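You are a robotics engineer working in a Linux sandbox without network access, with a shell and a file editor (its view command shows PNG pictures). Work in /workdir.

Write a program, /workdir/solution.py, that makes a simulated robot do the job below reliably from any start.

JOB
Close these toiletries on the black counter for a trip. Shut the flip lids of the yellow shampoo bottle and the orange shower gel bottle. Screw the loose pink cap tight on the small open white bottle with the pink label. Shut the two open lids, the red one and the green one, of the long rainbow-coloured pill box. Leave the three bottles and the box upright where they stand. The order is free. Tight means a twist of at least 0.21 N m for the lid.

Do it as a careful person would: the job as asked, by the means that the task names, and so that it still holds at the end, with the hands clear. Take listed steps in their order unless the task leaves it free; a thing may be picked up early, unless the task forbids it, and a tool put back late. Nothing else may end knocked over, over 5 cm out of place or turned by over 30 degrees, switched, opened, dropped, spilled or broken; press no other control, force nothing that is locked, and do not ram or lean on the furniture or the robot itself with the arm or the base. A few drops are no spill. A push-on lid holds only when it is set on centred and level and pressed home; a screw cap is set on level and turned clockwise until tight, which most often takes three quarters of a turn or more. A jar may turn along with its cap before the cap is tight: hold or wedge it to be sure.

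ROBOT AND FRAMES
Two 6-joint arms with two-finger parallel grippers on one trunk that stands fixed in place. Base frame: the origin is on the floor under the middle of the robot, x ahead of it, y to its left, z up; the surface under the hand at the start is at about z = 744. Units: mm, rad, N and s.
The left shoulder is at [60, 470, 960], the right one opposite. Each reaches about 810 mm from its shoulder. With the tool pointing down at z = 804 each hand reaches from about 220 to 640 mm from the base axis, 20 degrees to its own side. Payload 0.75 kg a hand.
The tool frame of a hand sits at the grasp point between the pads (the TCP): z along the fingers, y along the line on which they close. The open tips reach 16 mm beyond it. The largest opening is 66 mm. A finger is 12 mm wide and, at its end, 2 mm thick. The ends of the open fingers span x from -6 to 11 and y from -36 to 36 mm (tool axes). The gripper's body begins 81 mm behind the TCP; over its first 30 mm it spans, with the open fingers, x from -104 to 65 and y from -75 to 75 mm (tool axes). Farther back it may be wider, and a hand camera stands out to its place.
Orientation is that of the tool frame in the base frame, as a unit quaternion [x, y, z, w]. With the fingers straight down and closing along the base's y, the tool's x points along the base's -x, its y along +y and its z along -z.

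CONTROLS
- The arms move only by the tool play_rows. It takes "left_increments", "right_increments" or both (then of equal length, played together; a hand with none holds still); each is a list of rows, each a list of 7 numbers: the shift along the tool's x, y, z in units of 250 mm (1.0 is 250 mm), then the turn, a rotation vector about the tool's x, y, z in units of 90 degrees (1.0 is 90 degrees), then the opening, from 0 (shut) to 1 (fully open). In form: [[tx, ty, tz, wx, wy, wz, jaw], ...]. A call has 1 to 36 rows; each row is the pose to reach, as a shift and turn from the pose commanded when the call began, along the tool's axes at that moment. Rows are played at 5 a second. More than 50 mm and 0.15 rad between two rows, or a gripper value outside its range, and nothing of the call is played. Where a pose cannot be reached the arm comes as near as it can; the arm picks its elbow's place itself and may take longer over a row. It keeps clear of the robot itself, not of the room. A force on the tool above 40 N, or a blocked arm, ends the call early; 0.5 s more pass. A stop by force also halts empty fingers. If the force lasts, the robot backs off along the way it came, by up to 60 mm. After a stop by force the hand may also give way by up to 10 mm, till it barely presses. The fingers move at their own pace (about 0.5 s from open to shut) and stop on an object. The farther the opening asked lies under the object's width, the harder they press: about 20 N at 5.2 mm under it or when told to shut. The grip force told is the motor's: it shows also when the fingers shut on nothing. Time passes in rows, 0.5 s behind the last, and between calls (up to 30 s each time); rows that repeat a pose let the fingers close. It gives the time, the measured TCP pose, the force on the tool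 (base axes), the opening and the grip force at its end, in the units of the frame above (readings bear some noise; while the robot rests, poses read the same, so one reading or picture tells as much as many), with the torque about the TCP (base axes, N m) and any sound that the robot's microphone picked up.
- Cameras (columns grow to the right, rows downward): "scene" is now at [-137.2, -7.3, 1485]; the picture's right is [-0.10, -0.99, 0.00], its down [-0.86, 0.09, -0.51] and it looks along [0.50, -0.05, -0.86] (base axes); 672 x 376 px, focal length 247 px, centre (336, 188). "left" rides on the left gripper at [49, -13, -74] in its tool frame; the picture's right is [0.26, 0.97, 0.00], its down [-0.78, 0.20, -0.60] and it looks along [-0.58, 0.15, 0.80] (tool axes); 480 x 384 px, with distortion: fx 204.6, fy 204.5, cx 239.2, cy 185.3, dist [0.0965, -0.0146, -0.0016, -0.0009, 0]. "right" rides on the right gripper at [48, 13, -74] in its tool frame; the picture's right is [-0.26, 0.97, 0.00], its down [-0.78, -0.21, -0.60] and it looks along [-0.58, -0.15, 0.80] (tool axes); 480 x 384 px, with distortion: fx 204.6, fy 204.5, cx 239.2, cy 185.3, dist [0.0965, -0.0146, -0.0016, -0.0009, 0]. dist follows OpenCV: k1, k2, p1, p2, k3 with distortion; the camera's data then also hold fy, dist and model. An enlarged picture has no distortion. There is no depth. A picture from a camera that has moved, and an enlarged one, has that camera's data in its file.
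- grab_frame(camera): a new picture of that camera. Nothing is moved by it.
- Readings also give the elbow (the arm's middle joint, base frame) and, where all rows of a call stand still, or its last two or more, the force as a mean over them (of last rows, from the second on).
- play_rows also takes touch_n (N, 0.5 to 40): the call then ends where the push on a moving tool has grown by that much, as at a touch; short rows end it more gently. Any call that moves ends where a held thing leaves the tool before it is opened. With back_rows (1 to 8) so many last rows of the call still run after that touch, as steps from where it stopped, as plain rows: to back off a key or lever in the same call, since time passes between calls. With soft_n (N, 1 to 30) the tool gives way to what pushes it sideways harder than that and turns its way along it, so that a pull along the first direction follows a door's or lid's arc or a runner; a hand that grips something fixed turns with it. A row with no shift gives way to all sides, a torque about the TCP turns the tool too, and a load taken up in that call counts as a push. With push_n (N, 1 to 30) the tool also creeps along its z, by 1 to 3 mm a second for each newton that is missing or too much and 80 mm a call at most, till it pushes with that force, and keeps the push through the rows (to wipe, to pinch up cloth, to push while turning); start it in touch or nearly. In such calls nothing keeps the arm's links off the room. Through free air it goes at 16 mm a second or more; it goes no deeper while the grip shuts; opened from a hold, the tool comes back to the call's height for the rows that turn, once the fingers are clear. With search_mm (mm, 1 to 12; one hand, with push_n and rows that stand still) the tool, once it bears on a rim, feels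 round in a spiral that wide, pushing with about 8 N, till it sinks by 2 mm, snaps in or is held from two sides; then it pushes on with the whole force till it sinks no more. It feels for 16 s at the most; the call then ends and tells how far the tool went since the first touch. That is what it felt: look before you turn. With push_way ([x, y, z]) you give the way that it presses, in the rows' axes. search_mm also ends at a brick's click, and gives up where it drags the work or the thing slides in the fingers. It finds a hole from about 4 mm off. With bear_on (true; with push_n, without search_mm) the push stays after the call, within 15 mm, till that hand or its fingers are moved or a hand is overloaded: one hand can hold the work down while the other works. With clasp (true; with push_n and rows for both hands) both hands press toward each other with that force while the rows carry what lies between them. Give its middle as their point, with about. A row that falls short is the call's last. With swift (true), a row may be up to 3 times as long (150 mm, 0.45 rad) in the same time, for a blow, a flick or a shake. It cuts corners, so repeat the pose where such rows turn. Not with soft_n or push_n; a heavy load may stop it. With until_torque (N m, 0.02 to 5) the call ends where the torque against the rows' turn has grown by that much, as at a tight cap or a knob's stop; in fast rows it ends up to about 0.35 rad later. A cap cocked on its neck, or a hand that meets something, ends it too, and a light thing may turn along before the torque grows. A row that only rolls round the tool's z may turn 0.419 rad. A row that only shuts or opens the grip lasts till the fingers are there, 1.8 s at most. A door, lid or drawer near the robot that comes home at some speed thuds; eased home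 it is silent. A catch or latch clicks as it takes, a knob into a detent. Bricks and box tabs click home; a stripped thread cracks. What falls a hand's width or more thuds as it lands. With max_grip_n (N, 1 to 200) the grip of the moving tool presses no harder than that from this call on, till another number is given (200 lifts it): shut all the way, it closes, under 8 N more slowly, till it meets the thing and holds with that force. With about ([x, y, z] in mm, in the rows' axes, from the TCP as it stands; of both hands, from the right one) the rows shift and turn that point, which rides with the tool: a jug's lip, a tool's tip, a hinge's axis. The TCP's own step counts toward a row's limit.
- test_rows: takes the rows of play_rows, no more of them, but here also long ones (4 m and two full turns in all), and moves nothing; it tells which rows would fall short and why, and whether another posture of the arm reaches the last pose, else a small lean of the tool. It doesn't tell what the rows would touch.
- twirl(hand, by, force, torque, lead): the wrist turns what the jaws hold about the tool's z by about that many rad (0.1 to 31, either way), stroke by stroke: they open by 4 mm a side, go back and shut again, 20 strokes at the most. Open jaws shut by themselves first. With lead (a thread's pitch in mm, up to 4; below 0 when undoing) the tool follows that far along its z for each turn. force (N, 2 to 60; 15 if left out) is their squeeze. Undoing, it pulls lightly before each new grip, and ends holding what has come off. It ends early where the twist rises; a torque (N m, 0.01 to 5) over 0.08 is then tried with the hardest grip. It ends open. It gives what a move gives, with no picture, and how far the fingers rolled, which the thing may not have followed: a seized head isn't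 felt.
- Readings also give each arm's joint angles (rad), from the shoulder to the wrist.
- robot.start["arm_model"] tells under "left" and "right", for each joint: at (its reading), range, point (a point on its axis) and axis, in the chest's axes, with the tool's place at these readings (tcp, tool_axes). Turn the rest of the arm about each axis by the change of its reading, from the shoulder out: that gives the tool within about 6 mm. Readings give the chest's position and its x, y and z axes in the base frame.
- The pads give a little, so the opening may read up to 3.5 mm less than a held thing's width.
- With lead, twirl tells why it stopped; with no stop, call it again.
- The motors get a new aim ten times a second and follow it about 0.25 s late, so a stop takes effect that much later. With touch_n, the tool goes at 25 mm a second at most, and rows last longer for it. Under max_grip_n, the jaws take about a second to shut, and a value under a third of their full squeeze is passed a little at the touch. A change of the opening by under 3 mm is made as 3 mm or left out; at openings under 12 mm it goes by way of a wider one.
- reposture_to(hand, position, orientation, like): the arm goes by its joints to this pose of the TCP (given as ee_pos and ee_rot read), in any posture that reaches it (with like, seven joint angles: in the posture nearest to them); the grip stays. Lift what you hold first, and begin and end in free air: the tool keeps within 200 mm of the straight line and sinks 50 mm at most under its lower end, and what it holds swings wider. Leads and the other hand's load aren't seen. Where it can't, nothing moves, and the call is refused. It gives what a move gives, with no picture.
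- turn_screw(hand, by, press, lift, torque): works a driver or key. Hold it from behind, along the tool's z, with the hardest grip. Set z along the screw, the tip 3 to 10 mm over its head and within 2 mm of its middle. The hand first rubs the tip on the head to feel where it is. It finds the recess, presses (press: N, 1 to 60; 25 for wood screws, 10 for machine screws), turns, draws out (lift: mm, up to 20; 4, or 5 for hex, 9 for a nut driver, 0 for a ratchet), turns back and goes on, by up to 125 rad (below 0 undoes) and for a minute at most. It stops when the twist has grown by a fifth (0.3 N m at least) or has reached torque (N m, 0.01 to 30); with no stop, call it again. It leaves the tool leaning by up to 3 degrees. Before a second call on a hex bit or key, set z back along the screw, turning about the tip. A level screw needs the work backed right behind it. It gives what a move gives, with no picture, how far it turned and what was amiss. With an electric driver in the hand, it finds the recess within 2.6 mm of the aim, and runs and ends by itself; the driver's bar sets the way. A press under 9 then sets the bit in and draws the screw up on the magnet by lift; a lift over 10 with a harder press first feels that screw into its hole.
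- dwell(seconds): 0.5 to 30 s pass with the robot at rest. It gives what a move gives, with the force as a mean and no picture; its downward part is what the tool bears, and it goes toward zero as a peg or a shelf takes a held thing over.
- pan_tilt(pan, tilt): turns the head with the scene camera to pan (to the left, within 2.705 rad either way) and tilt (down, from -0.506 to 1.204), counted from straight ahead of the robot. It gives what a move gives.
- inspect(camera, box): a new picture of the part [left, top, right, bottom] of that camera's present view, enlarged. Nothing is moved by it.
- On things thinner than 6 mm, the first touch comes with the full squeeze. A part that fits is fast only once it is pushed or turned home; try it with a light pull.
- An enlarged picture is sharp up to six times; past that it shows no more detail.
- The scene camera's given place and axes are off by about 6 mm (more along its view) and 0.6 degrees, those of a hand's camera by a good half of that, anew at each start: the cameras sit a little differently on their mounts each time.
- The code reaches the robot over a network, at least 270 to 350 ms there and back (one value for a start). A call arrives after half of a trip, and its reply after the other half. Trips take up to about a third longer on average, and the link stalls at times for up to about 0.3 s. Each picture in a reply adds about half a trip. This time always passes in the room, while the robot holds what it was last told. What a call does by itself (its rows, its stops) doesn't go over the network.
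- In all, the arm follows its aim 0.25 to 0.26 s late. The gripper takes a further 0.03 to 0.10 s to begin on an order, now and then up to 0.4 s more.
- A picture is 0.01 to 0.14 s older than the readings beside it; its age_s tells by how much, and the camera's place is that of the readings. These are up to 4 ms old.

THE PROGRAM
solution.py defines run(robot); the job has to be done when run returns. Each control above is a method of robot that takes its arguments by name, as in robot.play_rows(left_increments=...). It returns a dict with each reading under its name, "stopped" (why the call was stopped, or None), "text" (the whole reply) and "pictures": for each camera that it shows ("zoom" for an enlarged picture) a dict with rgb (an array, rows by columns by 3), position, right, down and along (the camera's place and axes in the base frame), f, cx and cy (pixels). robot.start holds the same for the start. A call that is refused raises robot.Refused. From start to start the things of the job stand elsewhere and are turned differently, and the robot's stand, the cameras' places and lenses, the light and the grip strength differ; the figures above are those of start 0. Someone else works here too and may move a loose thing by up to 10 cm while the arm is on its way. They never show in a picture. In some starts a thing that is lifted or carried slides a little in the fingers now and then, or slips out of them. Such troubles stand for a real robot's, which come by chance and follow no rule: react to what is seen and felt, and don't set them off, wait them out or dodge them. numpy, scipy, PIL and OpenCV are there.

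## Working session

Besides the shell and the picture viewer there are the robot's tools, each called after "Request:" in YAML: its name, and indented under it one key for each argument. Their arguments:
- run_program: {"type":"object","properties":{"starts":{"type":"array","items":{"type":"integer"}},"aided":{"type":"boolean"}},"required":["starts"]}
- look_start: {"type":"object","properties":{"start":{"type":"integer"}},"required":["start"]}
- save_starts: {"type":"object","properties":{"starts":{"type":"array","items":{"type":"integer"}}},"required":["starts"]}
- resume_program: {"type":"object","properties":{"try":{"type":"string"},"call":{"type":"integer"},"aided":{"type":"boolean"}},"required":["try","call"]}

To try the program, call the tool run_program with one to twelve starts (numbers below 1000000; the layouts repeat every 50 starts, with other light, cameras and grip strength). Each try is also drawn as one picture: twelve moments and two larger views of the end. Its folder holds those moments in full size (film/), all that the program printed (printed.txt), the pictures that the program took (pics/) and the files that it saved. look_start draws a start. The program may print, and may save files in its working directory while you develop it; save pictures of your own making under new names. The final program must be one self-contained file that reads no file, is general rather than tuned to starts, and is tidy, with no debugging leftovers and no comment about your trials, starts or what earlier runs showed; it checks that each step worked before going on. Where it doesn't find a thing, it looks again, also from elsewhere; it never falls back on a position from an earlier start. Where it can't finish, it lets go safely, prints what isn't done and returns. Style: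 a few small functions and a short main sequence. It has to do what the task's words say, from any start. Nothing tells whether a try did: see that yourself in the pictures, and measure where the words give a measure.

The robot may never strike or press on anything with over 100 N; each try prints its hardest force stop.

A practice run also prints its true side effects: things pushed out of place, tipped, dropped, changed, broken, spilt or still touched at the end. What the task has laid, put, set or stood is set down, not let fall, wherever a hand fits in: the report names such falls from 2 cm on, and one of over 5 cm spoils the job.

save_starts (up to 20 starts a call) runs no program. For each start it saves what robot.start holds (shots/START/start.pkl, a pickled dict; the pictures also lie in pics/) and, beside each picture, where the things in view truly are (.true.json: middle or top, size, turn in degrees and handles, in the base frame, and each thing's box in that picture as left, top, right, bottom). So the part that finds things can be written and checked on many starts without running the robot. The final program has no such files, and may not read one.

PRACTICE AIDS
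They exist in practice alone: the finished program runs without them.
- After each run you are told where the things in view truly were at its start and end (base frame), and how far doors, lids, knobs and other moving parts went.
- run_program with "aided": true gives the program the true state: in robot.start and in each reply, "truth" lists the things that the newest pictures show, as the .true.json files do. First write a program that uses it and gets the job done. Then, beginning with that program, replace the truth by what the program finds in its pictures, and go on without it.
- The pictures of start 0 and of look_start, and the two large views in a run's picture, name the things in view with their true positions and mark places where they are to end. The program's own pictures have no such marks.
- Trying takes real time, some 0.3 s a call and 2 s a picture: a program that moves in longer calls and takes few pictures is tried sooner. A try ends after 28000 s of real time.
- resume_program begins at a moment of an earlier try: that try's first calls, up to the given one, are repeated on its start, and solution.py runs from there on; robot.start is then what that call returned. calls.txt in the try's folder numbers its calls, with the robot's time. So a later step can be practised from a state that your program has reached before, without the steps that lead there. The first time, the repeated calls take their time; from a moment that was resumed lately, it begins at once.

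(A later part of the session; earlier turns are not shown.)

```bash
cd /workdir; cat src/f_plan.py src/g_look.py src/h_lids.py dev/dbg.py; cat dev/sum.sh mk.sh mkd.sh
```

```text
# ---------------------------------------------------------------- planning

HIGH = COUNTER + 280          # over everything within reach
BACK = 50.0                   # the last stretch of an approach runs along the fingers
DECK = np.vstack([block((163, 130, 95), np.arange(-400, 401, 16), [829]),       # the robot's own body
                  block([163], np.arange(-400, 401, 16), (770, 800))])


def hand_boxes(opening):
    """The hand as boxes in the tool's axes: fingers, rail, housing, camera and wrist."""
    half = opening / 2
    return np.array([[[-7, -half - 7, -5], [11, half + 7, 16]], [[-20, -half - 15, -30], [22, half + 15, -5]],
                     [[-31, -half - 24, -81], [33, half + 24, -30]], [[-28, -75, -111], [28, 75, -81]],
                     [[-104, -23, -140], [0, 23, -81]], [[0, -30, -100], [65, 30, -64]],
                     [[-35, -35, -235], [35, 35, -100]]])


def cloud(scene, without=()):
    """Points on the things of the scene, and under them down to the counter."""
    points = np.vstack([placed(points, state) for thing, state in scene.items() if thing not in without
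                        for _, points in thing.shape(state)])
    columns = np.vstack([points - [0, 0, drop] for drop in range(0, 240, 20)])
    return np.unique(np.round(columns[columns[:, 2] >= COUNTER] / 4), axis=0) * 4


def clearance(arm, q, points, boxes):
    """How near the hand and the forearm come to the points."""
    place, axes = arm.pose(q)
    local = ((points - place) @ axes)[:, None]
    hand = np.linalg.norm(local - np.clip(local, boxes[:, 0], boxes[:, 1]), axis=2).min()
    local = (points - place + arm.links[2] * axes[:, 2]) @ arm.forearm(q)
    return min(hand, np.linalg.norm(local - np.clip(local, [-300, -35, -35], [0, 35, 35]), axis=1).min())


def way_in(arm, place, axes):
    """The poses from high over the counter down to this one."""
    near = place - BACK * axes[:, 2]
    wrist = near - arm.links[2] * axes[:, 2] - arm.shoulder
    wrist[2] += max(0, HIGH + 65 * np.hypot(*axes[:2, 2]) + TIP - near[2])
    wrist[:2] *= min(1, np.sqrt(490 ** 2 - wrist[2] ** 2) / np.hypot(*wrist[:2]))
    return [(arm.shoulder + wrist + arm.links[2] * axes[:, 2], axes), (near, axes), (place, axes)]


def strain(arm, stops, points, boxes):
    """How hard it is to go in, through these poses and out again; infinite if it can't be done."""
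    stops = way_in(arm, *stops[0]) + stops[1:] + way_in(arm, *stops[-1])[1::-1]
    path = [arm.solve(*stops[0])]
    for place, axes in stops[1:]:
        leg = None if path[0] is None else arm.line(path[-1], place, axes, 35)
        if leg is None:
            return np.inf
        path += leg
    joints = np.array(path)
    reach = (arm.links[0] + arm.links[1]) * np.cos((joints[:, 2].min() - arm.bend) / 2)
    wrist = np.abs(joints[:, 4]).min()
    if reach > 562 or wrist < 0.2:
        return np.inf
    room = min(min(clearance(arm, q, points, boxes), 4 * clearance(arm, q, DECK, boxes) - 10) for q in path)
    if room < 3:
        return np.inf
    return excess(reach, 470, 45) + excess(35, room, 14) + (12 / room) ** 2 + 3 * max(0, 0.6 - wrist)


def excess(value, limit, scale):
    return (max(0, value - limit) / scale) ** 2


def easiest(options, points, opening):
    """Of options (cost, arm, stops), the one with the least cost once its strain is added."""
    best = (np.inf, None, None)
    for cost, arm, stops in sorted(options, key=lambda option: option[0]):
        if cost < best[0]:
            option = cost + strain(arm, stops, points, hand_boxes(opening)), arm, stops
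            best = min(best, option, key=lambda option: option[0])
    return best


def chosen(option, purpose):
    if not np.isfinite(option[0]):
        raise Trouble(f"there is no way to {purpose}")
    return option[1:]


def bearing(arm, place):
    return np.arctan2(place[1] - arm.shoulder[1], place[0] - arm.shoulder[0])


def distance(a, b):
    return np.hypot(a[0] - b[0], a[1] - b[1])


# ---------------------------------------------------------------- finding the things

THINGS = [SHAMPOO, GEL, PILL_BOX, BOTTLE, CAP]
SEEN = 0.7                    # the least fit, summed over the cameras, of a thing in plain sight
AREA = block((200, 600), (-400, 420), (COUNTER, COUNTER + 200))
ELSEWHERE = [(300, 330, 1120, -0.9, 1.25, 0.0), (400, 340, 1130, -1.6, 1.0, 0.0), (230, 230, 1100, -0.4, 1.2, 0.0)]


def zoom_on(rig, thing, state):
    points = np.vstack([points for _, points in thing.shape(np.append(state[:3], [1.5] * len(thing.lids)))])
    return rig.views(placed(np.vstack([points + 25, points - 25]), state))


def sight(rig, thing):
    """The thing's state and fit in new pictures: where it was last, or else anywhere."""
    if thing in rig.scene:
        state, score = measure(zoom_on(rig, thing, rig.scene[thing]), thing, rig.scene[thing])
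        if score > 1.3 * SEEN:
            return state, score
    state, _ = find(rig.views(AREA), thing, spots_around((410, 10), (260, 450), 6))
    return find(zoom_on(rig, thing, state), thing, spots_around(state, (16, 16), 4))


def locate(rig, thing):
    """Bring the thing's state up to date, with both hands free. Look from elsewhere if need be."""
    state, score = sight(rig, thing)
    if score < SEEN:
        for pose in ELSEWHERE:
            for arm in rig.arms:
                arm.hover(*pose)
                rig.learn(arm)
            state, score = sight(rig, thing)
            if score > SEEN:
                break
        for arm in rig.arms:
            arm.hover(*PARK)
    if score < SEEN:
        raise Trouble(f"the {thing.name} is not in sight")
    rig.scene[thing] = state
    return state


def survey(rig):
    """Look for those things anew that are no longer where they were."""
    views = rig.views(AREA)
    for thing, known in rig.scene.items():
        if fit(views, thing, known, 4) < SEEN:
            state, score = sight(rig, thing)
            if score > SEEN:
                rig.scene[thing] = state


def confirm(rig, thing):
    """Check that the thing is still there, and return how far off it is."""
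    known = rig.scene[thing]
    state, score = refine(zoom_on(rig, thing, known), thing, known)
    if score < 0.6 * SEEN or distance(state, known) > 10:
        raise Trouble(f"the {thing.name} has moved")
    rig.scene[thing] = np.append(state[:2], known[2:])
    return np.append(state[:2] - known[:2], 0)


# ---------------------------------------------------------------- coming and going

def approach(rig, arm, thing, stops):
    """Go to just short of the first stop, and return how far off the thing is at a last look."""
    high, near, _ = way_in(arm, *stops[0])
    arm.swing(arm.solve(*high))
    shift = confirm(rig, thing)
    arm.opening = OPENING
    arm.move(near[0] + shift, near[1])
    rig.learn(arm)
    return shift + confirm(rig, thing)


def withdraw(arm):
    """Back off along the fingers, rise and park."""
    high, near, _ = way_in(arm, *arm.pose())
    if arm.pose()[0][2] < HIGH:
        arm.move(*near, step=12)
        arm.move(*high)
    arm.hover(*PARK)
    arm.grip(OPENING)


# ---------------------------------------------------------------- the lids

SHUT = 0.25                   # a lid that is seen at a smaller angle is down


def lid_options(rig, state, lid, angle):
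    """Ways to sweep a lid shut with the fingertips, from behind it down to its seat."""
    tips = [lid.at([-0.8 * lid.length, 0, lid.top + 14], angle)]
    tips += [lid.at([-(0.72 + 0.08 * np.sin(a)) * lid.length, 0, lid.top + 5 * np.sin(a)], a)
             for a in np.linspace(angle, 0.05, 7)]
    tips = placed(tips, state)
    for arm in rig.arms:
        for lean, swerve, roll in itertools.product((0, 0.25, 0.5), (0, -0.7, 0.7), np.arange(-2.8, 2.9, 0.4)):
            axes = pointing(bearing(arm, tips[-1]) + swerve, np.pi / 2 - lean, roll)
            if lean or not swerve:
                yield (6 * lean + 0.3 * abs(swerve) + 0.2 * abs(roll) + distance(arm.shoulder, tips[-1]) / 200, arm,
                       [(tip - TIP * axes[:, 2], axes) for tip in tips])


def shut_lid(rig, thing, lid):
    state, index = locate(rig, thing), 3 + thing.lids.index(lid)
    options = lid_options(rig, state, lid, state[index])
    arm, stops = chosen(easiest(options, cloud(rig.scene, without=[thing]), 0), f"reach the {lid.name}")
    shift = approach(rig, arm, thing, stops)
    stops = [(place + shift, axes) for place, axes in stops]
    arm.grip(0)
    arm.move(*stops[0], step=12)
    rig.clicks = 0
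    arm.through(stops[1:], step=4)
    for force in lid.forces:
        arm.press(force)
        if rig.clicks:
            break
    place, axes = arm.pose()
    arm.move(place + 15 * UP, axes, step=8)
    withdraw(arm)
    if locate(rig, thing)[index] > SHUT:
        raise Trouble(f"the {lid.name} is still open")
import pickle, time
np.set_printoptions(suppress=True,linewidth=200,precision=1)
LOG=open('log.txt','w')
def log(*a): print(*a,file=LOG); LOG.flush()
_call=Rig.call
def truths(r):
    return {t['name']+(str(i) if t['name']=='flip' else ''):t for i,t in enumerate(r.get('truth',[]))}
def _dbg_call(self, control, **kw):
    r=_call(self,control,**kw); self.n=getattr(self,'n',0)+1
    extra=[l for l in r['text'].split('\n') if l.strip() and not l.startswith(('clock','left_','right_','chest','head pan','left joints allow','right joints allow','stops so far'))]
    if r['stopped']: extra=[l for l in extra if r['stopped'].strip() not in l]
    if control in ('grab_frame','inspect'):
        extra=[l for l in extra if 'heard' in l]
        if extra: log('#%d'%self.n,control,extra)
        for k,t in truths(r).items():
            if not k.startswith('flip'):
                old=self.__dict__.setdefault('tr',{}).get(k)
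                new=[*t['centre'],t.get('yaw') or 0,t.get('tilt') or 0]
                if old is not None and np.linalg.norm(np.subtract(old,new))>0.9: log('   TRUTH',k,new,t.get('now',''))
                self.tr[k]=new
        return r
    side=kw.get('hand') or ('left' if 'left_increments' in kw else 'right' if 'right_increments' in kw else None)
    if side and hasattr(self,'eyes'):
        a=getattr(self,side); p,R=a.pose()
        n=len(kw.get(side+'_increments',[]))
        w=getattr(a,'want',None); a.want=None
        log('#%d %.1f %s%s %s'%(self.n,r['clock'],control[:5],n or '',side[0]),p,'' if w is None else 'err %s %.1f'%(p-w[0],np.degrees(np.linalg.norm(turn_between(R,w[1])))),'tilt %.1f'%np.degrees(np.arccos(-R[2,2])),'F',np.array(r[side+'_force']),'Mz',r[side+'_moment'][2],'w',r[side+'_width'],'g',r[side+'_grip_force'],'q6 %.2f'%a.joints[5],{k:v for k,v in kw.items() if k not in ('hand','position','orientation','like','push_way') and 'incr' not in k} or '',' | '.join(extra), (r['stopped'] or '')[:110])
    return r
Rig.call=_dbg_call
_follow=Arm.follow
def _dbg_follow(self,path):
    self.want=self.pose(path[-1]) if len(path)<=36 else None
    return _follow(self,path)
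Arm.follow=_dbg_follow
_learn=Rig.learn
def _dbg_learn(self,arm):
    n=len(self.sightings); before=arm.pose()[0]; t=time.process_time(); _learn(self,arm)
    if len(self.sightings)>n:
        _,q,v,px,m=self.sightings[-1]
        if n>=12: log('   learn',arm.name,'tcp shift',arm.pose()[0]-before,'rms %.2f'%np.sqrt(np.mean((v.project(self.head.true_points(m))-px)**2)),'%.1fs'%(time.process_time()-t))
    else: log('   learn',arm.name,'not located')
Rig.learn=_dbg_learn
def plain(v): return dict(rgb=v.rgb,place=v.place,axes=v.axes,focal=v.focal,centre=v.centre,lens=v.lens)
def show(rig,what,views,things):
    ims=[]
    for v in views:
        im=np.ascontiguousarray(v.rgb[:,:,::-1])
        for parts in things:
            for c,p in parts:
                cv2.polylines(im,[np.int32(cv2.convexHull(np.float32(v.project(p)))*16)],True,(0,255,0),1,cv2.LINE_AA,4)
        ims.append(np.pad(im,((0,384-im.shape[0]),(0,0),(0,0))))
    if ims: cv2.imwrite('v_%03d_%s.jpg'%(rig.n,what),np.hstack(ims))
    pickle.dump(dict(views=[plain(v) for v in views],left=rig.left.pose(),right=rig.right.pose(),scene={t.name:s for t,s in rig.scene.items()}),open('p_%03d_%s.pkl'%(rig.n,what),'wb'))
_views=Rig.views
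def _dbg_views(self,points):
    self.last=_views(self,points); return self.last
Rig.views=_dbg_views
def note(rig,what,thing,state):
    fits=[round(float(outline_fit(v,thing,state,1.5)),2) for v in rig.last]
    log('    %03d %s %s'%(rig.n,what,thing.name),state[:2],np.degrees(state[2:]).round().astype(int) if thing.lids else '',fits)
    show(rig,what+'_'+thing.name.split()[0],rig.last,[[(c,placed(p,state)) for c,p in thing.shape(state)]])
_sight=sight
def sight(rig,thing):
    r=_sight(rig,thing); note(rig,'sight',thing,r[0]); return r
_confirm=confirm
def confirm(rig,thing):
    try: return _confirm(rig,thing)
    finally: note(rig,'confirm',thing,rig.scene[thing])
_chosen=chosen
def chosen(option,purpose):
    arm,stops=_chosen(option,purpose); R=stops[0][1]
    log('   PLAN',purpose,arm.name,'z',R[:,2].round(2).tolist(),'x',R[:,0].round(2).tolist(),'cost %.1f'%option[0],'q',arm.solve(*stops[0]).round(1).tolist())
    return arm,stops
_cap_near=cap_near
def cap_near(rig,guess):
    p,s=_cap_near(rig,guess); t=CAP.raised(p[2]-COUNTER); st=np.array([p[0],p[1],0])
    log('    cap_near off',p-guess); note(rig,'air',t,st); return p,s
def peek(rig,what,spot):
    v=rig.views(placed(block((-35,35),(-35,35),(95,165)),spot)); show(rig,what,v,[])
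_print=print
def print(*a,**k):
    _print(*a,**k)
    if 'file' not in k: log('PRINT',*a)
_survey=survey
def survey(rig):
    _survey(rig)
    log('   SURVEY',{t.name.split()[0]:round(float(fit(rig.area,t,s,4)),2) for t,s in rig.scene.items()})
def _dbg_views(self,points):
    self.last=_views(self,points)
    if points is AREA: self.area=self.last
    return self.last
Rig.views=_dbg_views
_twist_home=twist_home
def twist_home(arm):
    t=_twist_home(arm); log('   TWIST %.2f at %.2f'%(t,arm.wound)); return t
_aim_cap=aim_cap
def aim_cap(rig,arm):
    global refine
    old=refine; got=[]
    def refine(views,thing,state):
        r=old(views,thing,state); got.append((views[0],thing,r,state)); return r
    try: return _aim_cap(rig,arm)
    finally:
        refine=old
        log('   AIM',*['%s off %s fit %.2f;'%(t.name,r[0][:2]-s[:2],r[1]) for v,t,r,s in got])
        show(rig,'aim',[g[0] for g in got],[[(k,placed(q,r[0])) for k,q in t.parts] for v,t,r,s in got])
_set_on=set_on
def set_on(rig,arm):
    n=rig.n; r=_set_on(rig,arm); log('   SETON',r,'searched' if 'search' in rig.lastkw else 'direct','rim %.1f'%(arm.pose()[0][2]-BELOW-COUNTER)); return r
_call2=Rig.call
def _dbg_call2(self,control,**kw):
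    self.lastkw=' '.join(kw); return _call2(self,control,**kw)
Rig.call=_dbg_call2
#!/bin/bash
# short digest of the logs of a run number
for d in /workdir/runs/$1_*; do echo "== $(basename $d) clicks $(grep -c 'heard: click' $d/log.txt) $(grep -oE 'heard: [a-z ]+' $d/log.txt | grep -v click | tr '\n' ' ') grip $(grep -oE ' w 2[56]\.[0-9] g [0-9.]+' $d/log.txt | tail -1 | cut -d' ' -f5)"; grep -E "AIM|SETON|TWIST|PRINT" $d/log.txt | grep -v "Everything" | sed -E 's/white bottle|pink cap//g; s/ +/ /g' | tr '\n' '|' | cut -c1-${2:-600}; echo; done
#!/bin/bash
cd /workdir; cat "$@" > solution.py; python3 -m py_compile solution.py
#!/bin/sh
./mk.sh src/*.py dev/dbg.py "$@"
```

```bash
cd /workdir; ls runs | tail -12; grep -n "AIM" runs/023_start12/log.txt; awk '/AIM/{c++} c==1' runs/023_start12/log.txt | head -70 | cut -c1-260
```

```text
022_start50
022_start53
023_start1
023_start10
023_start11
023_start12
023_start2
023_start4
023_start5
023_start6
023_start7
023_start8
193:   AIM white bottle off [-1.5  1.1] fit 0.41; pink cap off [-0.1  0.9] fit 0.61;
326:   AIM white bottle off [-0.9  1. ] fit 0.40; pink cap off [-0.6  2.8] fit 0.51;
   AIM white bottle off [-1.5  1.1] fit 0.41; pink cap off [-0.1  0.9] fit 0.61;
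#320 464.9 play_2 l [327.4 159.7 921.6] err [-1.5 -0.3 -0.9] 0.4 tilt 0.2 F [-9.4 10.5 -3.2] Mz -0.01 w 26.4 g 33.4 q6 2.85   
#321 465.9 play_1 l [329.8 160.5 916.9] err [0.9 0.6 0.4] 0.5 tilt 0.3 F [ 2.4 -3.6  6. ] Mz 0.08 w 26.4 g 32.5 q6 2.84   
#322 467.2 play_1 l [329.8 160.6 905.4] err [ 0.9  0.7 -2.1] 0.0 tilt 0.0 F [ 3.3 -3.4  5.8] Mz -0.02 w 26.4 g 31.7 q6 2.85   
#323 468.2 play_1 l [328.8 159.8 903.5] err [-0.1 -0.2  1. ] 0.2 tilt 0.2 F [ 3.6 -2.7  6.4] Mz -0.01 w 26.4 g 33.0 q6 2.85   
#324 469.1 play_1 l [328.6 159.9 899.6] err [-0.3 -0.   1.1] 0.2 tilt 0.2 F [ 2.1 -2.2  6.3] Mz -0.02 w 26.4 g 32.8 q6 2.85   
#325 471.1 play_6 l [330.  159.7 896.4] err [ 1.1 -0.3  4.9] 0.6 tilt 0.6 F [ 5.8 -7.  17.8] Mz 0.0 w 26.4 g 33.1 q6 2.85   
#326 489.1 play_8 l [330.4 158.7 884.9]  tilt 0.6 F [ 3.7  2.3 13.2] Mz 0.01 w 26.4 g 32.7 q6 2.86 {'push_n': 4, 'search_mm': 4} the left tool went since the first touch: [1.4, -2.4, -0.3] 
   SETON True searched rim 120.4
#327 490.1 play_1 l [332.9 155.9 884.9]  tilt 1.3 F [ 0.9  5.6 23.1] Mz -0.05 w 26.4 g 33.3 q6 2.86   
#328 499.9 play_28 l [331.  153.9 883.1]  tilt 1.6 F [-3.7  8.1 16.6] Mz 0.07 w 26.7 g 33.3 q6 1.48 {'until_torque': 0.12}  
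#329 500.9 play_1 l [332.8 153.6 883.1]  tilt 2.1 F [-5.9 12.8 23. ] Mz 0.12 w 26.7 g 32.7 q6 1.48   
#330 507.3 play_28 l [334.3 152.1 880.9]  tilt 2.5 F [-1.4  6.7 19.7] Mz 0.03 w 26.4 g 32.8 q6 0.07 {'until_torque': 0.12}  
#331 508.3 play_1 l [336.  150.9 881. ]  tilt 3.1 F [-4.5 11.8 21.1] Mz 0.02 w 26.4 g 32.1 q6 0.08   
#332 518.3 play_28 l [335.2 148.6 877.8]  tilt 3.5 F [-5.2  9.3 18.6] Mz 0.19 w 27.0 g 33.5 q6 -1.31 {'until_torque': 0.12}  
#333 519.3 play_1 l [336.  147.5 877.9]  tilt 4.0 F [-3.4 10.6 23.8] Mz 0.16 w 27.3 g 33.5 q6 -1.31   
#334 523.7 play_22 l [337.2 147.1 876. ]  tilt 4.4 F [-2.5  3.7 -0.7] Mz -0.25 w 27.0 g 33.0 q6 -1.82 {'until_torque': 0.12}  stopped in row 12 (left hand): the torque grew by the amount asked; the commanded pose is now the measured one
#335 524.9 play_2 l [337.2 147.1 876. ]  tilt 4.4 F [ 3.8 -4.6  2.7] Mz 0.4 w 27.0 g 33.4 q6 -1.83   
#336 526.1 play_2 l [337.2 147.1 876. ]  tilt 4.4 F [-1.9  1.3  0.3] Mz 0.49 w 27.0 g 33.1 q6 -1.87   
#337 527.3 play_2 l [337.2 147.1 876. ]  tilt 4.4 F [-1.4  2.7  0.2] Mz 0.5 w 26.7 g 32.8 q6 -1.92   
#338 528.5 play_2 l [337.6 147.4 876. ]  tilt 4.3 F [ 0.6 -2.2  0.5] Mz 0.5 w 26.7 g 33.2 q6 -1.97   
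   TWIST 0.47 at 1.97
#339 529.9 play_2 l [337.8 147.2 875.5]  tilt 4.5 F [ 6.4 -6.9  2. ] Mz 0.03 w 65.7 g 0.1 q6 -2.01   
#340 531.7 play_5 l [334.6 149.2 923.5] err [ 0.2  0.2 -1.9] 2.3 tilt 4.2 F [-0.9  1.  -9.1] Mz 0.0 w 65.7 g 0.1 q6 -2.05   
#341 533.6 play_5 l [ 325.9  154.  1046.9] err [-2.8 -1.7  1.9] 0.4 tilt 4.6 F [-0.5  1.2 -7.7] Mz -0.04 w 65.7 g 0.1 q6 -2.02   
#342 535.6 repos l [ 240.9  370.6 1087.3]  tilt 34.8 F [ 7.4 -0.5  8. ] Mz -0.13 w 65.7 g 0.0 q6 -1.11   
#343 536.8 play_2 l [ 240.8  370.8 1087. ]  tilt 34.8 F [7.8 0.1 7.3] Mz -0.14 w 65.7 g 0.0 q6 -1.11   
#344 538.2 play_2 r [339.4 156.3 816.2]  tilt 84.3 F [ 0.3 -0.7 -0.7] Mz -0.04 w 65.7 g 0.1 q6 0.06   
#345 540.0 play_5 r [324.  109.4 821.2] err [ 5.4 -1.7  0. ] 2.1 tilt 84.2 F [  6.   12.6 -12.4] Mz 0.05 w 65.7 g 0.0 q6 0.10   
#346 543.3 play_12 r [ 321.1  102.9 1106.7] err [ 2.5 -8.2  2. ] 0.8 tilt 84.8 F [ 1.3 -0.4 -9.3] Mz 0.06 w 65.7 g 0.1 q6 0.02   
#347 546.2 repos r [ 242.4 -370.7 1087.6]  tilt 35.1 F [8.2 3.2 5.8] Mz -0.2 w 65.7 g 0.1 q6 -1.15   
#348 547.4 play_2 r [ 242.1 -370.7 1086.9]  tilt 35.0 F [7.  3.2 5.3] Mz -0.2 w 65.7 g 0.1 q6 -1.15   
   TRUTH polish remover bottle [333.0, 159.0, 811.0, -175.0, 2] 
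   TRUTH lid [334.0, 157.0, 872.0, 29.0, 2] 
   TRUTH polish remover bottle [335.0, 162.0, 811.0, -176.0, 2] 
   TRUTH lid [336.0, 163.0, 872.0, 28.0, 2] 
   TRUTH polish remover bottle [331.0, 162.0, 811.0, -178.0, 2] 
   TRUTH lid [330.0, 162.0, 872.0, 26.0, 2] 
   TRUTH polish remover bottle [333.0, 163.0, 811.0, -180.0, 2] 
   TRUTH lid [333.0, 164.0, 872.0, 24.0, 2] 
   TRUTH polish remover bottle [331.0, 161.0, 811.0, 179.0, 2] 
   TRUTH lid [330.0, 160.0, 872.0, 23.0, 2] 
   TRUTH polish remover bottle [335.0, 160.0, 811.0, 178.0, 2] 
   TRUTH lid [336.0, 159.0, 872.0, 22.0, 2] 
   TRUTH polish remover bottle [335.0, 160.0, 811.0, 174.0, 2] 
   TRUTH lid [336.0, 160.0, 872.0, 18.0, 2] 
   TRUTH polish remover bottle [331.0, 160.0, 811.0, 173.0, 2] 
   TRUTH lid [330.0, 160.0, 872.0, 17.0, 2] 
   TRUTH polish remover bottle [333.0, 163.0, 811.0, 172.0, 2] 
   TRUTH lid [333.0, 165.0, 872.0, 16.0, 2] 
    357 sight white bottle [336.7 160.9]  [0.31, 0.21, 0.24]
   TRUTH polish remover bottle [332.0, 162.0, 811.0, 169.0, 2] 
   TRUTH lid [330.0, 163.0, 872.0, 13.0, 2] 
   TRUTH polish remover bottle [335.0, 161.0, 811.0, 167.0, 2] 
   TRUTH lid [337.0, 161.0, 872.0, 11.0, 2] 
   TRUTH polish remover bottle [331.0, 160.0, 811.0, 166.0, 2] 
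   TRUTH lid [330.0, 159.0, 872.0, 10.0, 2] 
    cap_near off [ 1.9 -3.6 -8.9]
    360 air pink cap [338.6 157.3]  [0.53, 0.66, 0.08]
PRINT Starting the step over: the pink cap does not sit on the white bottle.
#361 555.0 repos l [ 240.3  371.  1086.2]  tilt 34.9 F [3.1 0.1 0.7] Mz -0.05 w 65.7 g 0.0 q6 -1.11   
#362 556.2 play_2 l [ 240.3  371.  1086.2]  tilt 34.9 F [ 3.3 -0.3  1.5] Mz -0.05 w 65.7 g 0.0 q6 -1.11   
#363 557.3 repos r [ 240.9 -370.8 1086. ]  tilt 35.0 F [5.3 1.5 1.7] Mz -0.14 w 65.7 g 0.1 q6 -1.15   
#364 558.5 play_2 r [ 240.8 -370.8 1085.7]  tilt 34.9 F [4.6 1.1 1.4] Mz -0.06 w 65.7 g 0.0 q6 -1.15   
   TRUTH polish remover bottle [334.0, 163.0, 811.0, 151.0, 2] 
   TRUTH lid [336.0, 164.0, 872.0, -5.0, 2] 
   TRUTH polish remover bottle [332.0, 160.0, 811.0, 149.0, 2] 
   TRUTH lid [331.0, 158.0, 872.0, -7.0, 2] 
   TRUTH polish remover bottle [334.0, 162.0, 811.0, 148.0, 1] 
   TRUTH lid [335.0, 163.0, 872.0, -8.0, 1] 
```

```bash
cd /workdir; awk '/AIM/{c++} c==1' runs/023_start11/log.txt | head -52 | cut -c1-230
```

```text
   AIM white bottle off [-2.8  2.4] fit 0.50; pink cap off [0.1 0.3] fit 0.51;
#305 456.6 play_2 l [388.2 173.4 922.3] err [-1.7  0.3 -0.2] 0.1 tilt 0.1 F [-11.   12.1  -2.4] Mz 0.0 w 26.5 g 24.2 q6 2.75   
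#306 457.7 play_1 l [390.5 173.1 917.4] err [ 0.6 -0.1  0.9] 0.2 tilt 0.2 F [ 0.8 -2.3  6.2] Mz 0.01 w 26.5 g 24.4 q6 2.75   
#307 458.7 play_1 l [390.5 173.1 908.1] err [ 0.6 -0.   0.6] 0.1 tilt 0.1 F [ 0.7 -1.5  5.5] Mz 0.0 w 26.5 g 24.3 q6 2.75   
#308 459.8 play_1 l [389.6 174.  901.9] err [-0.3  0.8 -0.6] 0.2 tilt 0.2 F [ 2.  -1.9  6.3] Mz -0.01 w 26.5 g 24.8 q6 2.75   
#309 460.8 play_1 l [389.9 173.6 897.9] err [ 0.   0.5 -0.6] 0.2 tilt 0.1 F [ 2.2 -1.2  6.1] Mz 0.0 w 26.5 g 23.7 q6 2.75   
#310 462.6 play_5 l [391.1 172.6 891.1] err [ 1.3 -0.6 -0.4] 0.2 tilt 0.1 F [ 1.2 -0.6  4.3] Mz -0.05 w 26.5 g 24.5 q6 2.75   
#311 464.2 play_4 l [390.9 172.8 887.3] err [ 1.  -0.4  0.8] 0.3 tilt 0.3 F [ 1.9 -1.8  6.1] Mz 0.0 w 26.5 g 24.0 q6 2.75   
   SETON True direct rim 122.8
#312 465.2 play_1 l [390.8 173.1 885.5]  tilt 0.3 F [ 0.4 -0.1  2. ] Mz 0.01 w 26.5 g 24.1 q6 2.75   
#313 476.1 play_28 l [391.  172.2 884.6]  tilt 0.8 F [ 9.2 -9.2  5.7] Mz 0.09 w 26.5 g 23.7 q6 1.35 {'until_torque': 0.12}  
#314 477.1 play_1 l [390.6 172.5 884.9]  tilt 0.8 F [ 4.8 -3.3  6.5] Mz 0.07 w 26.5 g 24.3 q6 1.35   
#315 486.4 play_28 l [392.2 172.3 884.5]  tilt 1.4 F [ 6.2 -6.2  7. ] Mz 0.1 w 26.5 g 23.3 q6 -0.04 {'until_torque': 0.12}  
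#316 487.4 play_1 l [392.  172.5 884. ]  tilt 1.4 F [ 6.8 -6.3  7.7] Mz 0.09 w 26.5 g 23.6 q6 -0.05   
#317 496.2 play_28 l [391.9 171.6 883.5]  tilt 1.8 F [-4.3  3.6  0.4] Mz 0.08 w 26.5 g 24.3 q6 -1.45 {'until_torque': 0.12}  
#318 497.3 play_1 l [392.2 171.3 883.6]  tilt 2.0 F [ 3.  -3.8  5.9] Mz 0.07 w 26.5 g 23.9 q6 -1.45   
#319 500.2 play_19 l [392.2 171.4 882.1]  tilt 2.2 F [ 4.9 -4.6  4.6] Mz -0.03 w 26.5 g 23.7 q6 -1.69 {'until_torque': 0.12}  stopped in row 6 (left hand): the torque grew by the amount asked; the commanded pose is now the measure
#320 501.4 play_2 l [392.4 172.2 882.1]  tilt 2.1 F [-1.9  1.5 -2.3] Mz 0.33 w 26.5 g 23.5 q6 -1.71   
#321 502.6 play_2 l [392.4 172.2 882.1]  tilt 2.1 F [-0.7  0.3 -3. ] Mz 0.29 w 26.5 g 24.0 q6 -1.75   
#322 503.8 play_2 l [392.1 172.4 882.1]  tilt 2.0 F [-5.4  3.6 -3.6] Mz 0.28 w 26.5 g 24.3 q6 -1.80   
#323 505.1 play_2 l [392.3 171.7 882.7]  tilt 2.2 F [-8.8  6.  -3.1] Mz 0.42 w 26.5 g 23.8 q6 -1.85   
#324 506.3 play_2 l [392.6 172.  882.7]  tilt 2.1 F [ 5.1 -4.5  2.8] Mz 0.54 w 26.5 g 24.4 q6 -1.89   
   TWIST 0.38 at 1.89
#325 507.7 play_2 l [392.7 172.1 882.7]  tilt 2.1 F [-4.1  4.6 -2.4] Mz 0.05 w 65.9 g 0.0 q6 -1.92   
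#326 509.5 play_5 l [391.4 172.9 931.4] err [-0.  -0.6 -1.2] 0.6 tilt 1.9 F [ 0.2 -0.5 -8.5] Mz -0.02 w 65.9 g 0.0 q6 -1.93   
#327 511.3 play_5 l [ 362.9  198.5 1042.3] err [-1.1  0.5 -0.1] 0.2 tilt 2.3 F [ 1.1 -1.4 -6.3] Mz -0.06 w 65.9 g 0.0 q6 -1.92   
#328 513.3 repos l [ 240.9  370.8 1086.5]  tilt 34.7 F [8.  0.3 8.2] Mz -0.22 w 65.9 g 0.0 q6 -1.20   
#329 514.5 play_2 l [ 240.8  371.  1085.8]  tilt 34.8 F [ 8.1 -0.2  6.8] Mz -0.19 w 65.9 g 0.2 q6 -1.20   
#330 516.0 play_2 r [394.2 171.4 818.1]  tilt 84.0 F [ 4.1  7.1 -3.1] Mz 0.0 w 65.7 g 0.1 q6 0.44   
#331 517.8 play_5 r [382.2 123.3 822.1] err [-0.3  0.3 -1.3] 0.6 tilt 83.6 F [ 10.9  16.4 -13.5] Mz -0.06 w 65.7 g 0.0 q6 0.33   
#332 521.0 play_12 r [ 367.3   97.1 1109.4] err [-1.1 -5.5  4.8] 0.9 tilt 84.8 F [ 0.6  0.  -8.1] Mz 0.26 w 65.7 g 0.0 q6 1.02   
#333 524.2 repos r [ 242.8 -370.9 1087.8]  tilt 34.6 F [9.6 3.2 5.9] Mz -0.26 w 65.7 g 0.1 q6 -1.18   
#334 525.4 play_2 r [ 241.4 -371.2 1087.1]  tilt 34.7 F [9.6 3.  5.9] Mz -0.13 w 65.7 g 0.0 q6 -1.18   
   TRUTH polish remover bottle [404.0, 172.0, 810.0, 87.0, 0] 
   TRUTH lid [404.0, 172.0, 872.0, 159.0, 0] 
    337 sight white bottle [394.7 171.1]  [0.43, 0.35, 0.43]
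    cap_near off [ 0.1  0.4 -4.1]
    340 air pink cap [394.7 171.5]  [0.57, 0.39, 0.6]
   SURVEY {'shampoo': 1.49, 'shower': 1.54, 'pill': 1.49, 'white': 1.37}
    346 sight white bottle [395. 171.]  [0.44, 0.29, 0.39]
   PLAN carry the white bottle left z [0.85, 0.0, -0.52] x [-0.52, -0.0, -0.85] cost 1.4 q [1.1, 0.5, 2.1, 1.4, -0.9, -0.6]
#347 534.8 repos l [ 351.3  174.5 1088.8]  tilt 57.6 F [-3.4 11.6 -2.9] Mz 0.31 w 65.9 g 0.0 q6 1.55   
    349 confirm white bottle [394.4 171.3]  [0.42, 0.37]
#350 538.6 play_10 l [354.1 169.8 844.8] err [ 2.3 -1.5  2.6] 0.4 tilt 58.7 F [ 0.3 -2.2  5.1] Mz 0.0 w 65.9 g 0.0 q6 2.53   
   learn left not located
    355 confirm white bottle [395.3 171.3]  [0.12, 0.22, 0.38]
#356 544.7 play_4 l [378.9 169.3 826.1] err [-1.1 -2.   0.7] 0.3 tilt 58.7 F [-5.5  8.7  6.2] Mz 0.3 w 65.9 g 0.1 q6 2.57   
#357 545.9 play_2 l [388.6 171.1 819.9] err [ 0.9 -0.2 -0.8] 0.2 tilt 58.3 F [-5.4  7.8  6.3] Mz 0.29 w 65.9 g 0.0 q6 2.58   
#358 546.9 play_1 l [392.  172.2 816.7] err [ 0.1  0.9 -1.4] 0.3 tilt 58.4 F [-5.4  8.6  7.8] Mz 0.25 w 65.9 g 0.1 q6 2.58   
#359 548.0 play_1 l [395.  170.8 816.1] err [-0.3 -0.5  0.1] 0.3 tilt 58.5 F [-6.3  8.6  6.7] Mz 0.31 w 65.9 g 0.1 q6 2.58   
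#360 549.0 play_1 l [395.4 169.1 816.7]  tilt 58.6 F [ 2.2 -4.1 -1.7] Mz 0.08 w 65.9 g 0.1 q6 2.58   
#361 550.4 play_2 l [395.4 169.1 816.7]  tilt 58.6 F [ 2.5 -2.   0. ] Mz -0.05 w 45.6 g 24.1 q6 2.58   
```

```bash
cd /workdir; grep -h -B1 -A1 "push_n" runs/023_start{1,2,4}/log.txt | cut -c1-210 | head -60
```

```text
#102 167.9 play_15 l [437.9 244.6 966.6] err [-0.   1.2  0.4] 0.1 tilt 14.3 F [15.3 -8.5  1.8] Mz 0.0 w 0.0 g 22.9 q6 0.06  heard: click 
#103 170.4 play_8 l [440.1 243.9 968. ]  tilt 16.2 F [11.3 -4.3 11.1] Mz -0.01 w 0.0 g 23.0 q6 0.06 {'push_n': 5}  
#104 171.7 play_2 l [439.  243.9 968.5] err [ -1.   -0.  -14.5] 0.4 tilt 15.9 F [-0.5 -0.2 -9.1] Mz -0.04 w 0.0 g 23.3 q6 0.06   
--
#130 203.2 play_15 r [ 423.3 -221.8  948. ] err [ 1.4 -1.4  1.9] 0.7 tilt 14.8 F [14.4  8.9  2.6] Mz 0.0 w 0.0 g 25.6 q6 0.04  heard: click 
#131 205.7 play_8 r [ 424.5 -220.1  948.1]  tilt 16.7 F [5.9 2.2 7.9] Mz 0.04 w 0.0 g 25.8 q6 0.04 {'push_n': 5}  
#132 207.0 play_2 r [ 425.  -219.6  950.8] err [  0.5   0.5 -12.3] 0.1 tilt 16.5 F [ 0.1 -0.5 -8.3] Mz 0.01 w 0.0 g 25.1 q6 0.04   
--
#157 243.9 play_21 r [383.7  -5.4 787.4] err [1.7 0.6 1.1] 0.4 tilt 14.6 F [ -8.  -12.4   6.3] Mz 0.0 w 0.0 g 25.9 q6 0.04   
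#158 246.4 play_8 r [385.3  -3.5 787. ]  tilt 15.3 F [ -8.1 -12.7   9.8] Mz 0.03 w 0.0 g 25.7 q6 0.04 {'push_n': 5}  
#159 248.9 play_8 r [386.3  -2.1 786.8]  tilt 15.7 F [ -8.3 -12.6  15.4] Mz 0.03 w 0.0 g 25.3 q6 0.04 {'push_n': 10}  
#160 250.2 play_2 r [386.   -2.5 786.9] err [ -0.2  -0.3 -14.9] 0.3 tilt 15.5 F [ 0.8  0.7 -5.3] Mz 0.05 w 0.0 g 26.2 q6 0.04   
--
#186 289.0 play_18 r [325.3 -47.4 786.2] err [-0.1  0.8 -0.6] 0.2 tilt 0.1 F [ -7.2 -11.6   4.2] Mz 0.05 w 0.0 g 25.5 q6 0.04   
#187 291.5 play_8 r [326.1 -46.2 785. ]  tilt 0.3 F [ -6.6 -12.5   8.6] Mz 0.02 w 0.0 g 25.7 q6 0.04 {'push_n': 5}  
#188 293.9 play_8 r [327.1 -44.6 785.5]  tilt 0.7 F [-4.4 -8.7 14. ] Mz 0.04 w 0.0 g 25.5 q6 0.04 {'push_n': 10}  
#189 295.3 play_2 r [325.1 -46.4 785.5] err [ -1.9  -1.8 -15. ] 0.8 tilt 0.0 F [ 2.   2.6 -8.4] Mz 0.01 w 0.0 g 25.4 q6 0.04   
--
#315 489.6 play_5 l [336.1 141.4 896.6] err [ 0.7 -0.9  5.1] 0.6 tilt 0.6 F [ 5.6 -6.3 18.2] Mz 0.01 w 26.1 g 32.9 q6 2.81   
#316 499.1 play_8 l [341.9 137.9 886.5]  tilt 0.4 F [ 3.5 -5.3  2.1] Mz 0.0 w 26.1 g 33.7 q6 2.79 {'push_n': 4, 'search_mm': 4} the left tool went since the first touch: [5.8, -2.3, -11.2] stopped in row 8 (lef
   SETON True searched rim 122.0
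--
#102 170.0 play_16 l [395.8 287.9 968.5] err [0.1 0.2 1.8] 0.3 tilt 0.3 F [16.2 -7.1  3.6] Mz -0.03 w 0.0 g 26.1 q6 0.05  heard: click 
#103 172.4 play_8 l [395.4 287.2 965.4]  tilt 1.6 F [12.2 -4.3 13.3] Mz -0.01 w 0.0 g 25.8 q6 0.05 {'push_n': 5}  
#104 173.7 play_2 l [393.8 287.2 965.3] err [ -1.6  -0.  -15. ] 0.4 tilt 1.2 F [ -0.4   1.3 -10.7] Mz 0.02 w 0.0 g 25.3 q6 0.06   
--
#130 206.6 play_15 r [ 374.9 -173.8  946.3] err [ 1.3 -2.  -0.4] 0.2 tilt 0.1 F [12.3 10.5  1.1] Mz 0.01 w 0.0 g 25.3 q6 -0.08  heard: click 
#131 209.1 play_8 r [ 375.9 -172.9  944.6]  tilt 1.5 F [ 7.8  6.7 11.2] Mz 0.0 w 0.0 g 25.3 q6 -0.07 {'push_n': 5}  
#132 210.4 play_2 r [ 376.2 -172.6  946.3] err [  0.4   0.3 -13.3] 0.2 tilt 1.7 F [-0.4  0.  -9.1] Mz 0.01 w 0.0 g 25.0 q6 -0.07   
--
#158 247.9 play_21 r [262.4 -25.9 788.8] err [1.9 1.9 2.6] 0.5 tilt 14.7 F [1.4 0.8 6.1] Mz 0.01 w 0.0 g 25.6 q6 -0.06   
#159 250.4 play_8 r [263.2 -24.2 787.6]  tilt 15.3 F [1.8 2.4 8.7] Mz -0.03 w 0.0 g 26.0 q6 -0.06 {'push_n': 5}  
#160 252.9 play_8 r [263.4 -23.7 787.8]  tilt 15.5 F [-0.9 -4.8 13.1] Mz -0.04 w 0.0 g 26.2 q6 -0.06 {'push_n': 10}  
#161 254.2 play_2 r [264.2 -22.8 795.7] err [ 0.8  0.9 -7.1] 0.5 tilt 16.0 F [ 2.3  3.4 -8.2] Mz -0.02 w 0.0 g 26.4 q6 -0.06   
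--
#187 295.4 play_21 r [326.9 -61.1 787.4] err [0.3 0.7 1.2] 0.4 tilt 14.2 F [0.9 3.1 6.8] Mz -0.12 w 0.0 g 25.2 q6 1.29   
#188 297.9 play_8 r [327.8 -60.3 787.5]  tilt 14.5 F [-3.1 -4.   9.6] Mz 0.06 w 0.0 g 25.4 q6 1.29 {'push_n': 5}  
#189 300.4 play_8 r [327.7 -60.4 786.6]  tilt 14.5 F [-2.9 -1.9 14.2] Mz -0.04 w 0.0 g 25.9 q6 1.29 {'push_n': 10}  
#190 301.6 play_2 r [330.3 -58.4 800.2] err [ 2.7  2.  -1.3] 1.2 tilt 15.4 F [-0.5 -0.7 -9.1] Mz 0.08 w 0.0 g 26.0 q6 1.29   
--
#314 495.9 play_5 l [386.4 161.4 897.7] err [ 3.3 -1.1  6.2] 0.9 tilt 0.9 F [11.2 -6.8 18.1] Mz -0.07 w 25.9 g 32.7 q6 2.81   
#315 512.2 play_8 l [389.8 156.3 886.1]  tilt 0.3 F [ 4.9 -3.8  3.4] Mz 0.06 w 25.9 g 33.2 q6 2.81 {'push_n': 4, 'search_mm': 4} the left tool went since the first touch: [3.5, -4.5, -11.3] stopped in row 8 (le
   SETON True searched rim 121.6
--
#101 158.6 play_15 l [492.6 245.6 969.3] err [1.9 0.6 4.5] 0.8 tilt 29.4 F [15.2 -8.1  2.5] Mz 0.0 w 0.0 g 17.5 q6 -0.02  heard: click 
#102 161.0 play_8 l [494.1 244.1 968.8]  tilt 31.3 F [10.1 -3.8 10.9] Mz -0.03 w 0.0 g 17.6 q6 -0.01 {'push_n': 5}  
#103 162.2 play_2 l [493.8 243.3 969.8] err [ -0.3  -0.8 -14.1] 0.3 tilt 31.2 F [-1.6  0.9 -9.8] Mz 0.01 w 0.0 g 17.1 q6 -0.00   
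--
#129 191.7 play_15 r [ 473.7 -222.8  947.6] err [0.2 0.5 1.5] 0.6 tilt 14.3 F [17.1  9.6  1.5] Mz 0.0 w 0.0 g 18.0 q6 0.00  heard: click 
#130 194.1 play_8 r [ 475.6 -222.1  947.3]  tilt 16.2 F [12.5  6.6 11.5] Mz 0.04 w 0.0 g 18.2 q6 0.00 {'push_n': 5}  
#131 195.4 play_2 r [ 475.7 -221.1  948.5] err [  0.1   1.  -13.9] 0.4 tilt 16.4 F [ 3.4  1.2 -7. ] Mz 0.02 w 0.0 g 18.0 q6 0.01   
--
#156 228.7 play_21 r [ 370.9 -120.7  786.8] err [2.2 0.1 0.1] 0.4 tilt 0.3 F [2.8 2.  5.3] Mz 0.09 w 0.0 g 18.7 q6 -0.38   
#157 231.1 play_8 r [ 370.5 -121.5  784.9]  tilt 0.3 F [0.  0.3 9.4] Mz 0.02 w 0.0 g 19.3 q6 -0.38 {'push_n': 5}  
#158 233.5 play_8 r [ 371.  -120.9  784.9]  tilt 0.5 F [ 2.6  2.  14.1] Mz 0.03 w 0.0 g 18.9 q6 -0.38 {'push_n': 10}  
#159 234.7 play_2 r [ 369.9 -122.1  792.4] err [-1.1 -1.3 -7.5] 0.6 tilt 0.3 F [-1.1 -1.7 -9.2] Mz 0.02 w 0.0 g 18.7 q6 -0.38   
--
#184 272.1 play_21 r [ 373.7 -198.4  786.6] err [ 2.4 -0.3  1.8] 0.7 tilt 29.1 F [-0.5  0.7 10.9] Mz -0.25 w 0.0 g 19.3 q6 1.38   
#185 274.5 play_8 r [ 373.5 -197.5  786.6]  tilt 29.3 F [ 0.8  1.5 11.2] Mz -0.17 w 0.0 g 18.9 q6 1.39 {'push_n': 5}  
#186 276.9 play_8 r [ 373.7 -197.9  786.6]  tilt 29.5 F [-3.  -3.3 14.8] Mz -0.15 w 0.0 g 18.9 q6 1.40 {'push_n': 10}  
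```

```bash
cd /workdir; grep -l "until_torque" dev/* | head; grep -h "push_n" runs/0*/log.txt | grep until_torque | head -5 | cut -c1-250; ls dev
```

```text
#207 344.6 play_4 l [344.1 132.6 886.1]  tilt 1.7 F [-12.3   2.8   5. ] Mz 0.13 w 26.2 g 26.7 q6 -1.56 {'until_torque': 0.28, 'push_n': 3}  
#208 346.2 play_4 l [345.2 132.2 885.2]  tilt 2.0 F [-8.9 -3.3  8.1] Mz 0.03 w 26.2 g 26.1 q6 -1.91 {'until_torque': 0.28, 'push_n': 3}  
#209 347.9 play_4 l [345.5 131.5 885.8]  tilt 2.1 F [-8.  -3.2  8. ] Mz 0.04 w 26.2 g 25.9 q6 -2.26 {'until_torque': 0.28, 'push_n': 3}  
#210 349.6 play_4 l [345.6 131.  884.9]  tilt 2.3 F [-5.8 -6.   8.7] Mz 0.04 w 26.2 g 26.1 q6 -2.62 {'until_torque': 0.28, 'push_n': 3}  
an1.py
an10.py
an2.py
an3.py
an4.py
an5.py
an6.py
an7.py
an8.py
an9.py
ba.py
ba2.py
base.py
dbg.py
e1.py
e10.py
e2.py
e3.py
e4.py
e5.py
e6.py
e7.py
e8.py
e9.py
kin.py
lay.py
loc.py
off.py
sol_e6.py
src_v1
sum.sh
t1.py
t2.py
t3.py
t4.py
t5.py
t6.py
t7.py
vw.pygrep: dev/src_v1: Is a directory
```

```bash
cd /workdir; ls runs/023_start12 | grep -v -E "^(p_|v_)" ; cat runs/023_start12/printed.txt; grep -c click runs/023_*/log.txt; grep -h "heard" runs/0{1,2}*/log.txt | grep -oE "heard: .*" | sort | uniq -c; grep -h TRUTH runs/023_start5/log.txt | head -30
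```

```text
calls.txt
film
film.png
log.txt
pics
printed.txt
solution.py
Starting the step over: the pink cap does not sit on the white bottle.
Everything is shut.
runs/023_start1/log.txt:2
runs/023_start10/log.txt:2
runs/023_start11/log.txt:2
runs/023_start12/log.txt:2
runs/023_start2/log.txt:2
runs/023_start4/log.txt:2
runs/023_start5/log.txt:2
runs/023_start6/log.txt:2
runs/023_start7/log.txt:2
runs/023_start8/log.txt:2
     24 heard: click 
   TRUTH junior shampoo bottle flip lid [500.0, 290.0, 944.0, 0, 0] -0.0
   TRUTH shower gel bottle flip lid [480.0, -170.0, 924.0, 0, 0] -0.0
   TRUTH lid [366.0, 252.0, 753.0, -89.0, 0] 
   TRUTH polish remover bottle [365.0, 117.0, 810.0, 176.0, 0] 
   TRUTH polish remover bottle [366.0, 117.0, 811.0, 176.0, 0] 
   TRUTH polish remover bottle [366.0, 118.0, 811.0, 176.0, 0] 
   TRUTH polish remover bottle [366.0, 118.0, 812.0, 176.0, 1] 
   TRUTH polish remover bottle [366.0, 118.0, 811.0, 176.0, 1] 
   TRUTH lid [337.0, 151.0, 907.0, 58.0, 0] 
   TRUTH polish remover bottle [368.0, 117.0, 810.0, 176.0, 0] 
   TRUTH lid [368.0, 117.0, 872.0, 153.0, 0] 
   TRUTH polish remover bottle [472.0, 62.0, 810.0, 176.0, 0] 
   TRUTH lid [472.0, 62.0, 872.0, 153.0, 0] 
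```

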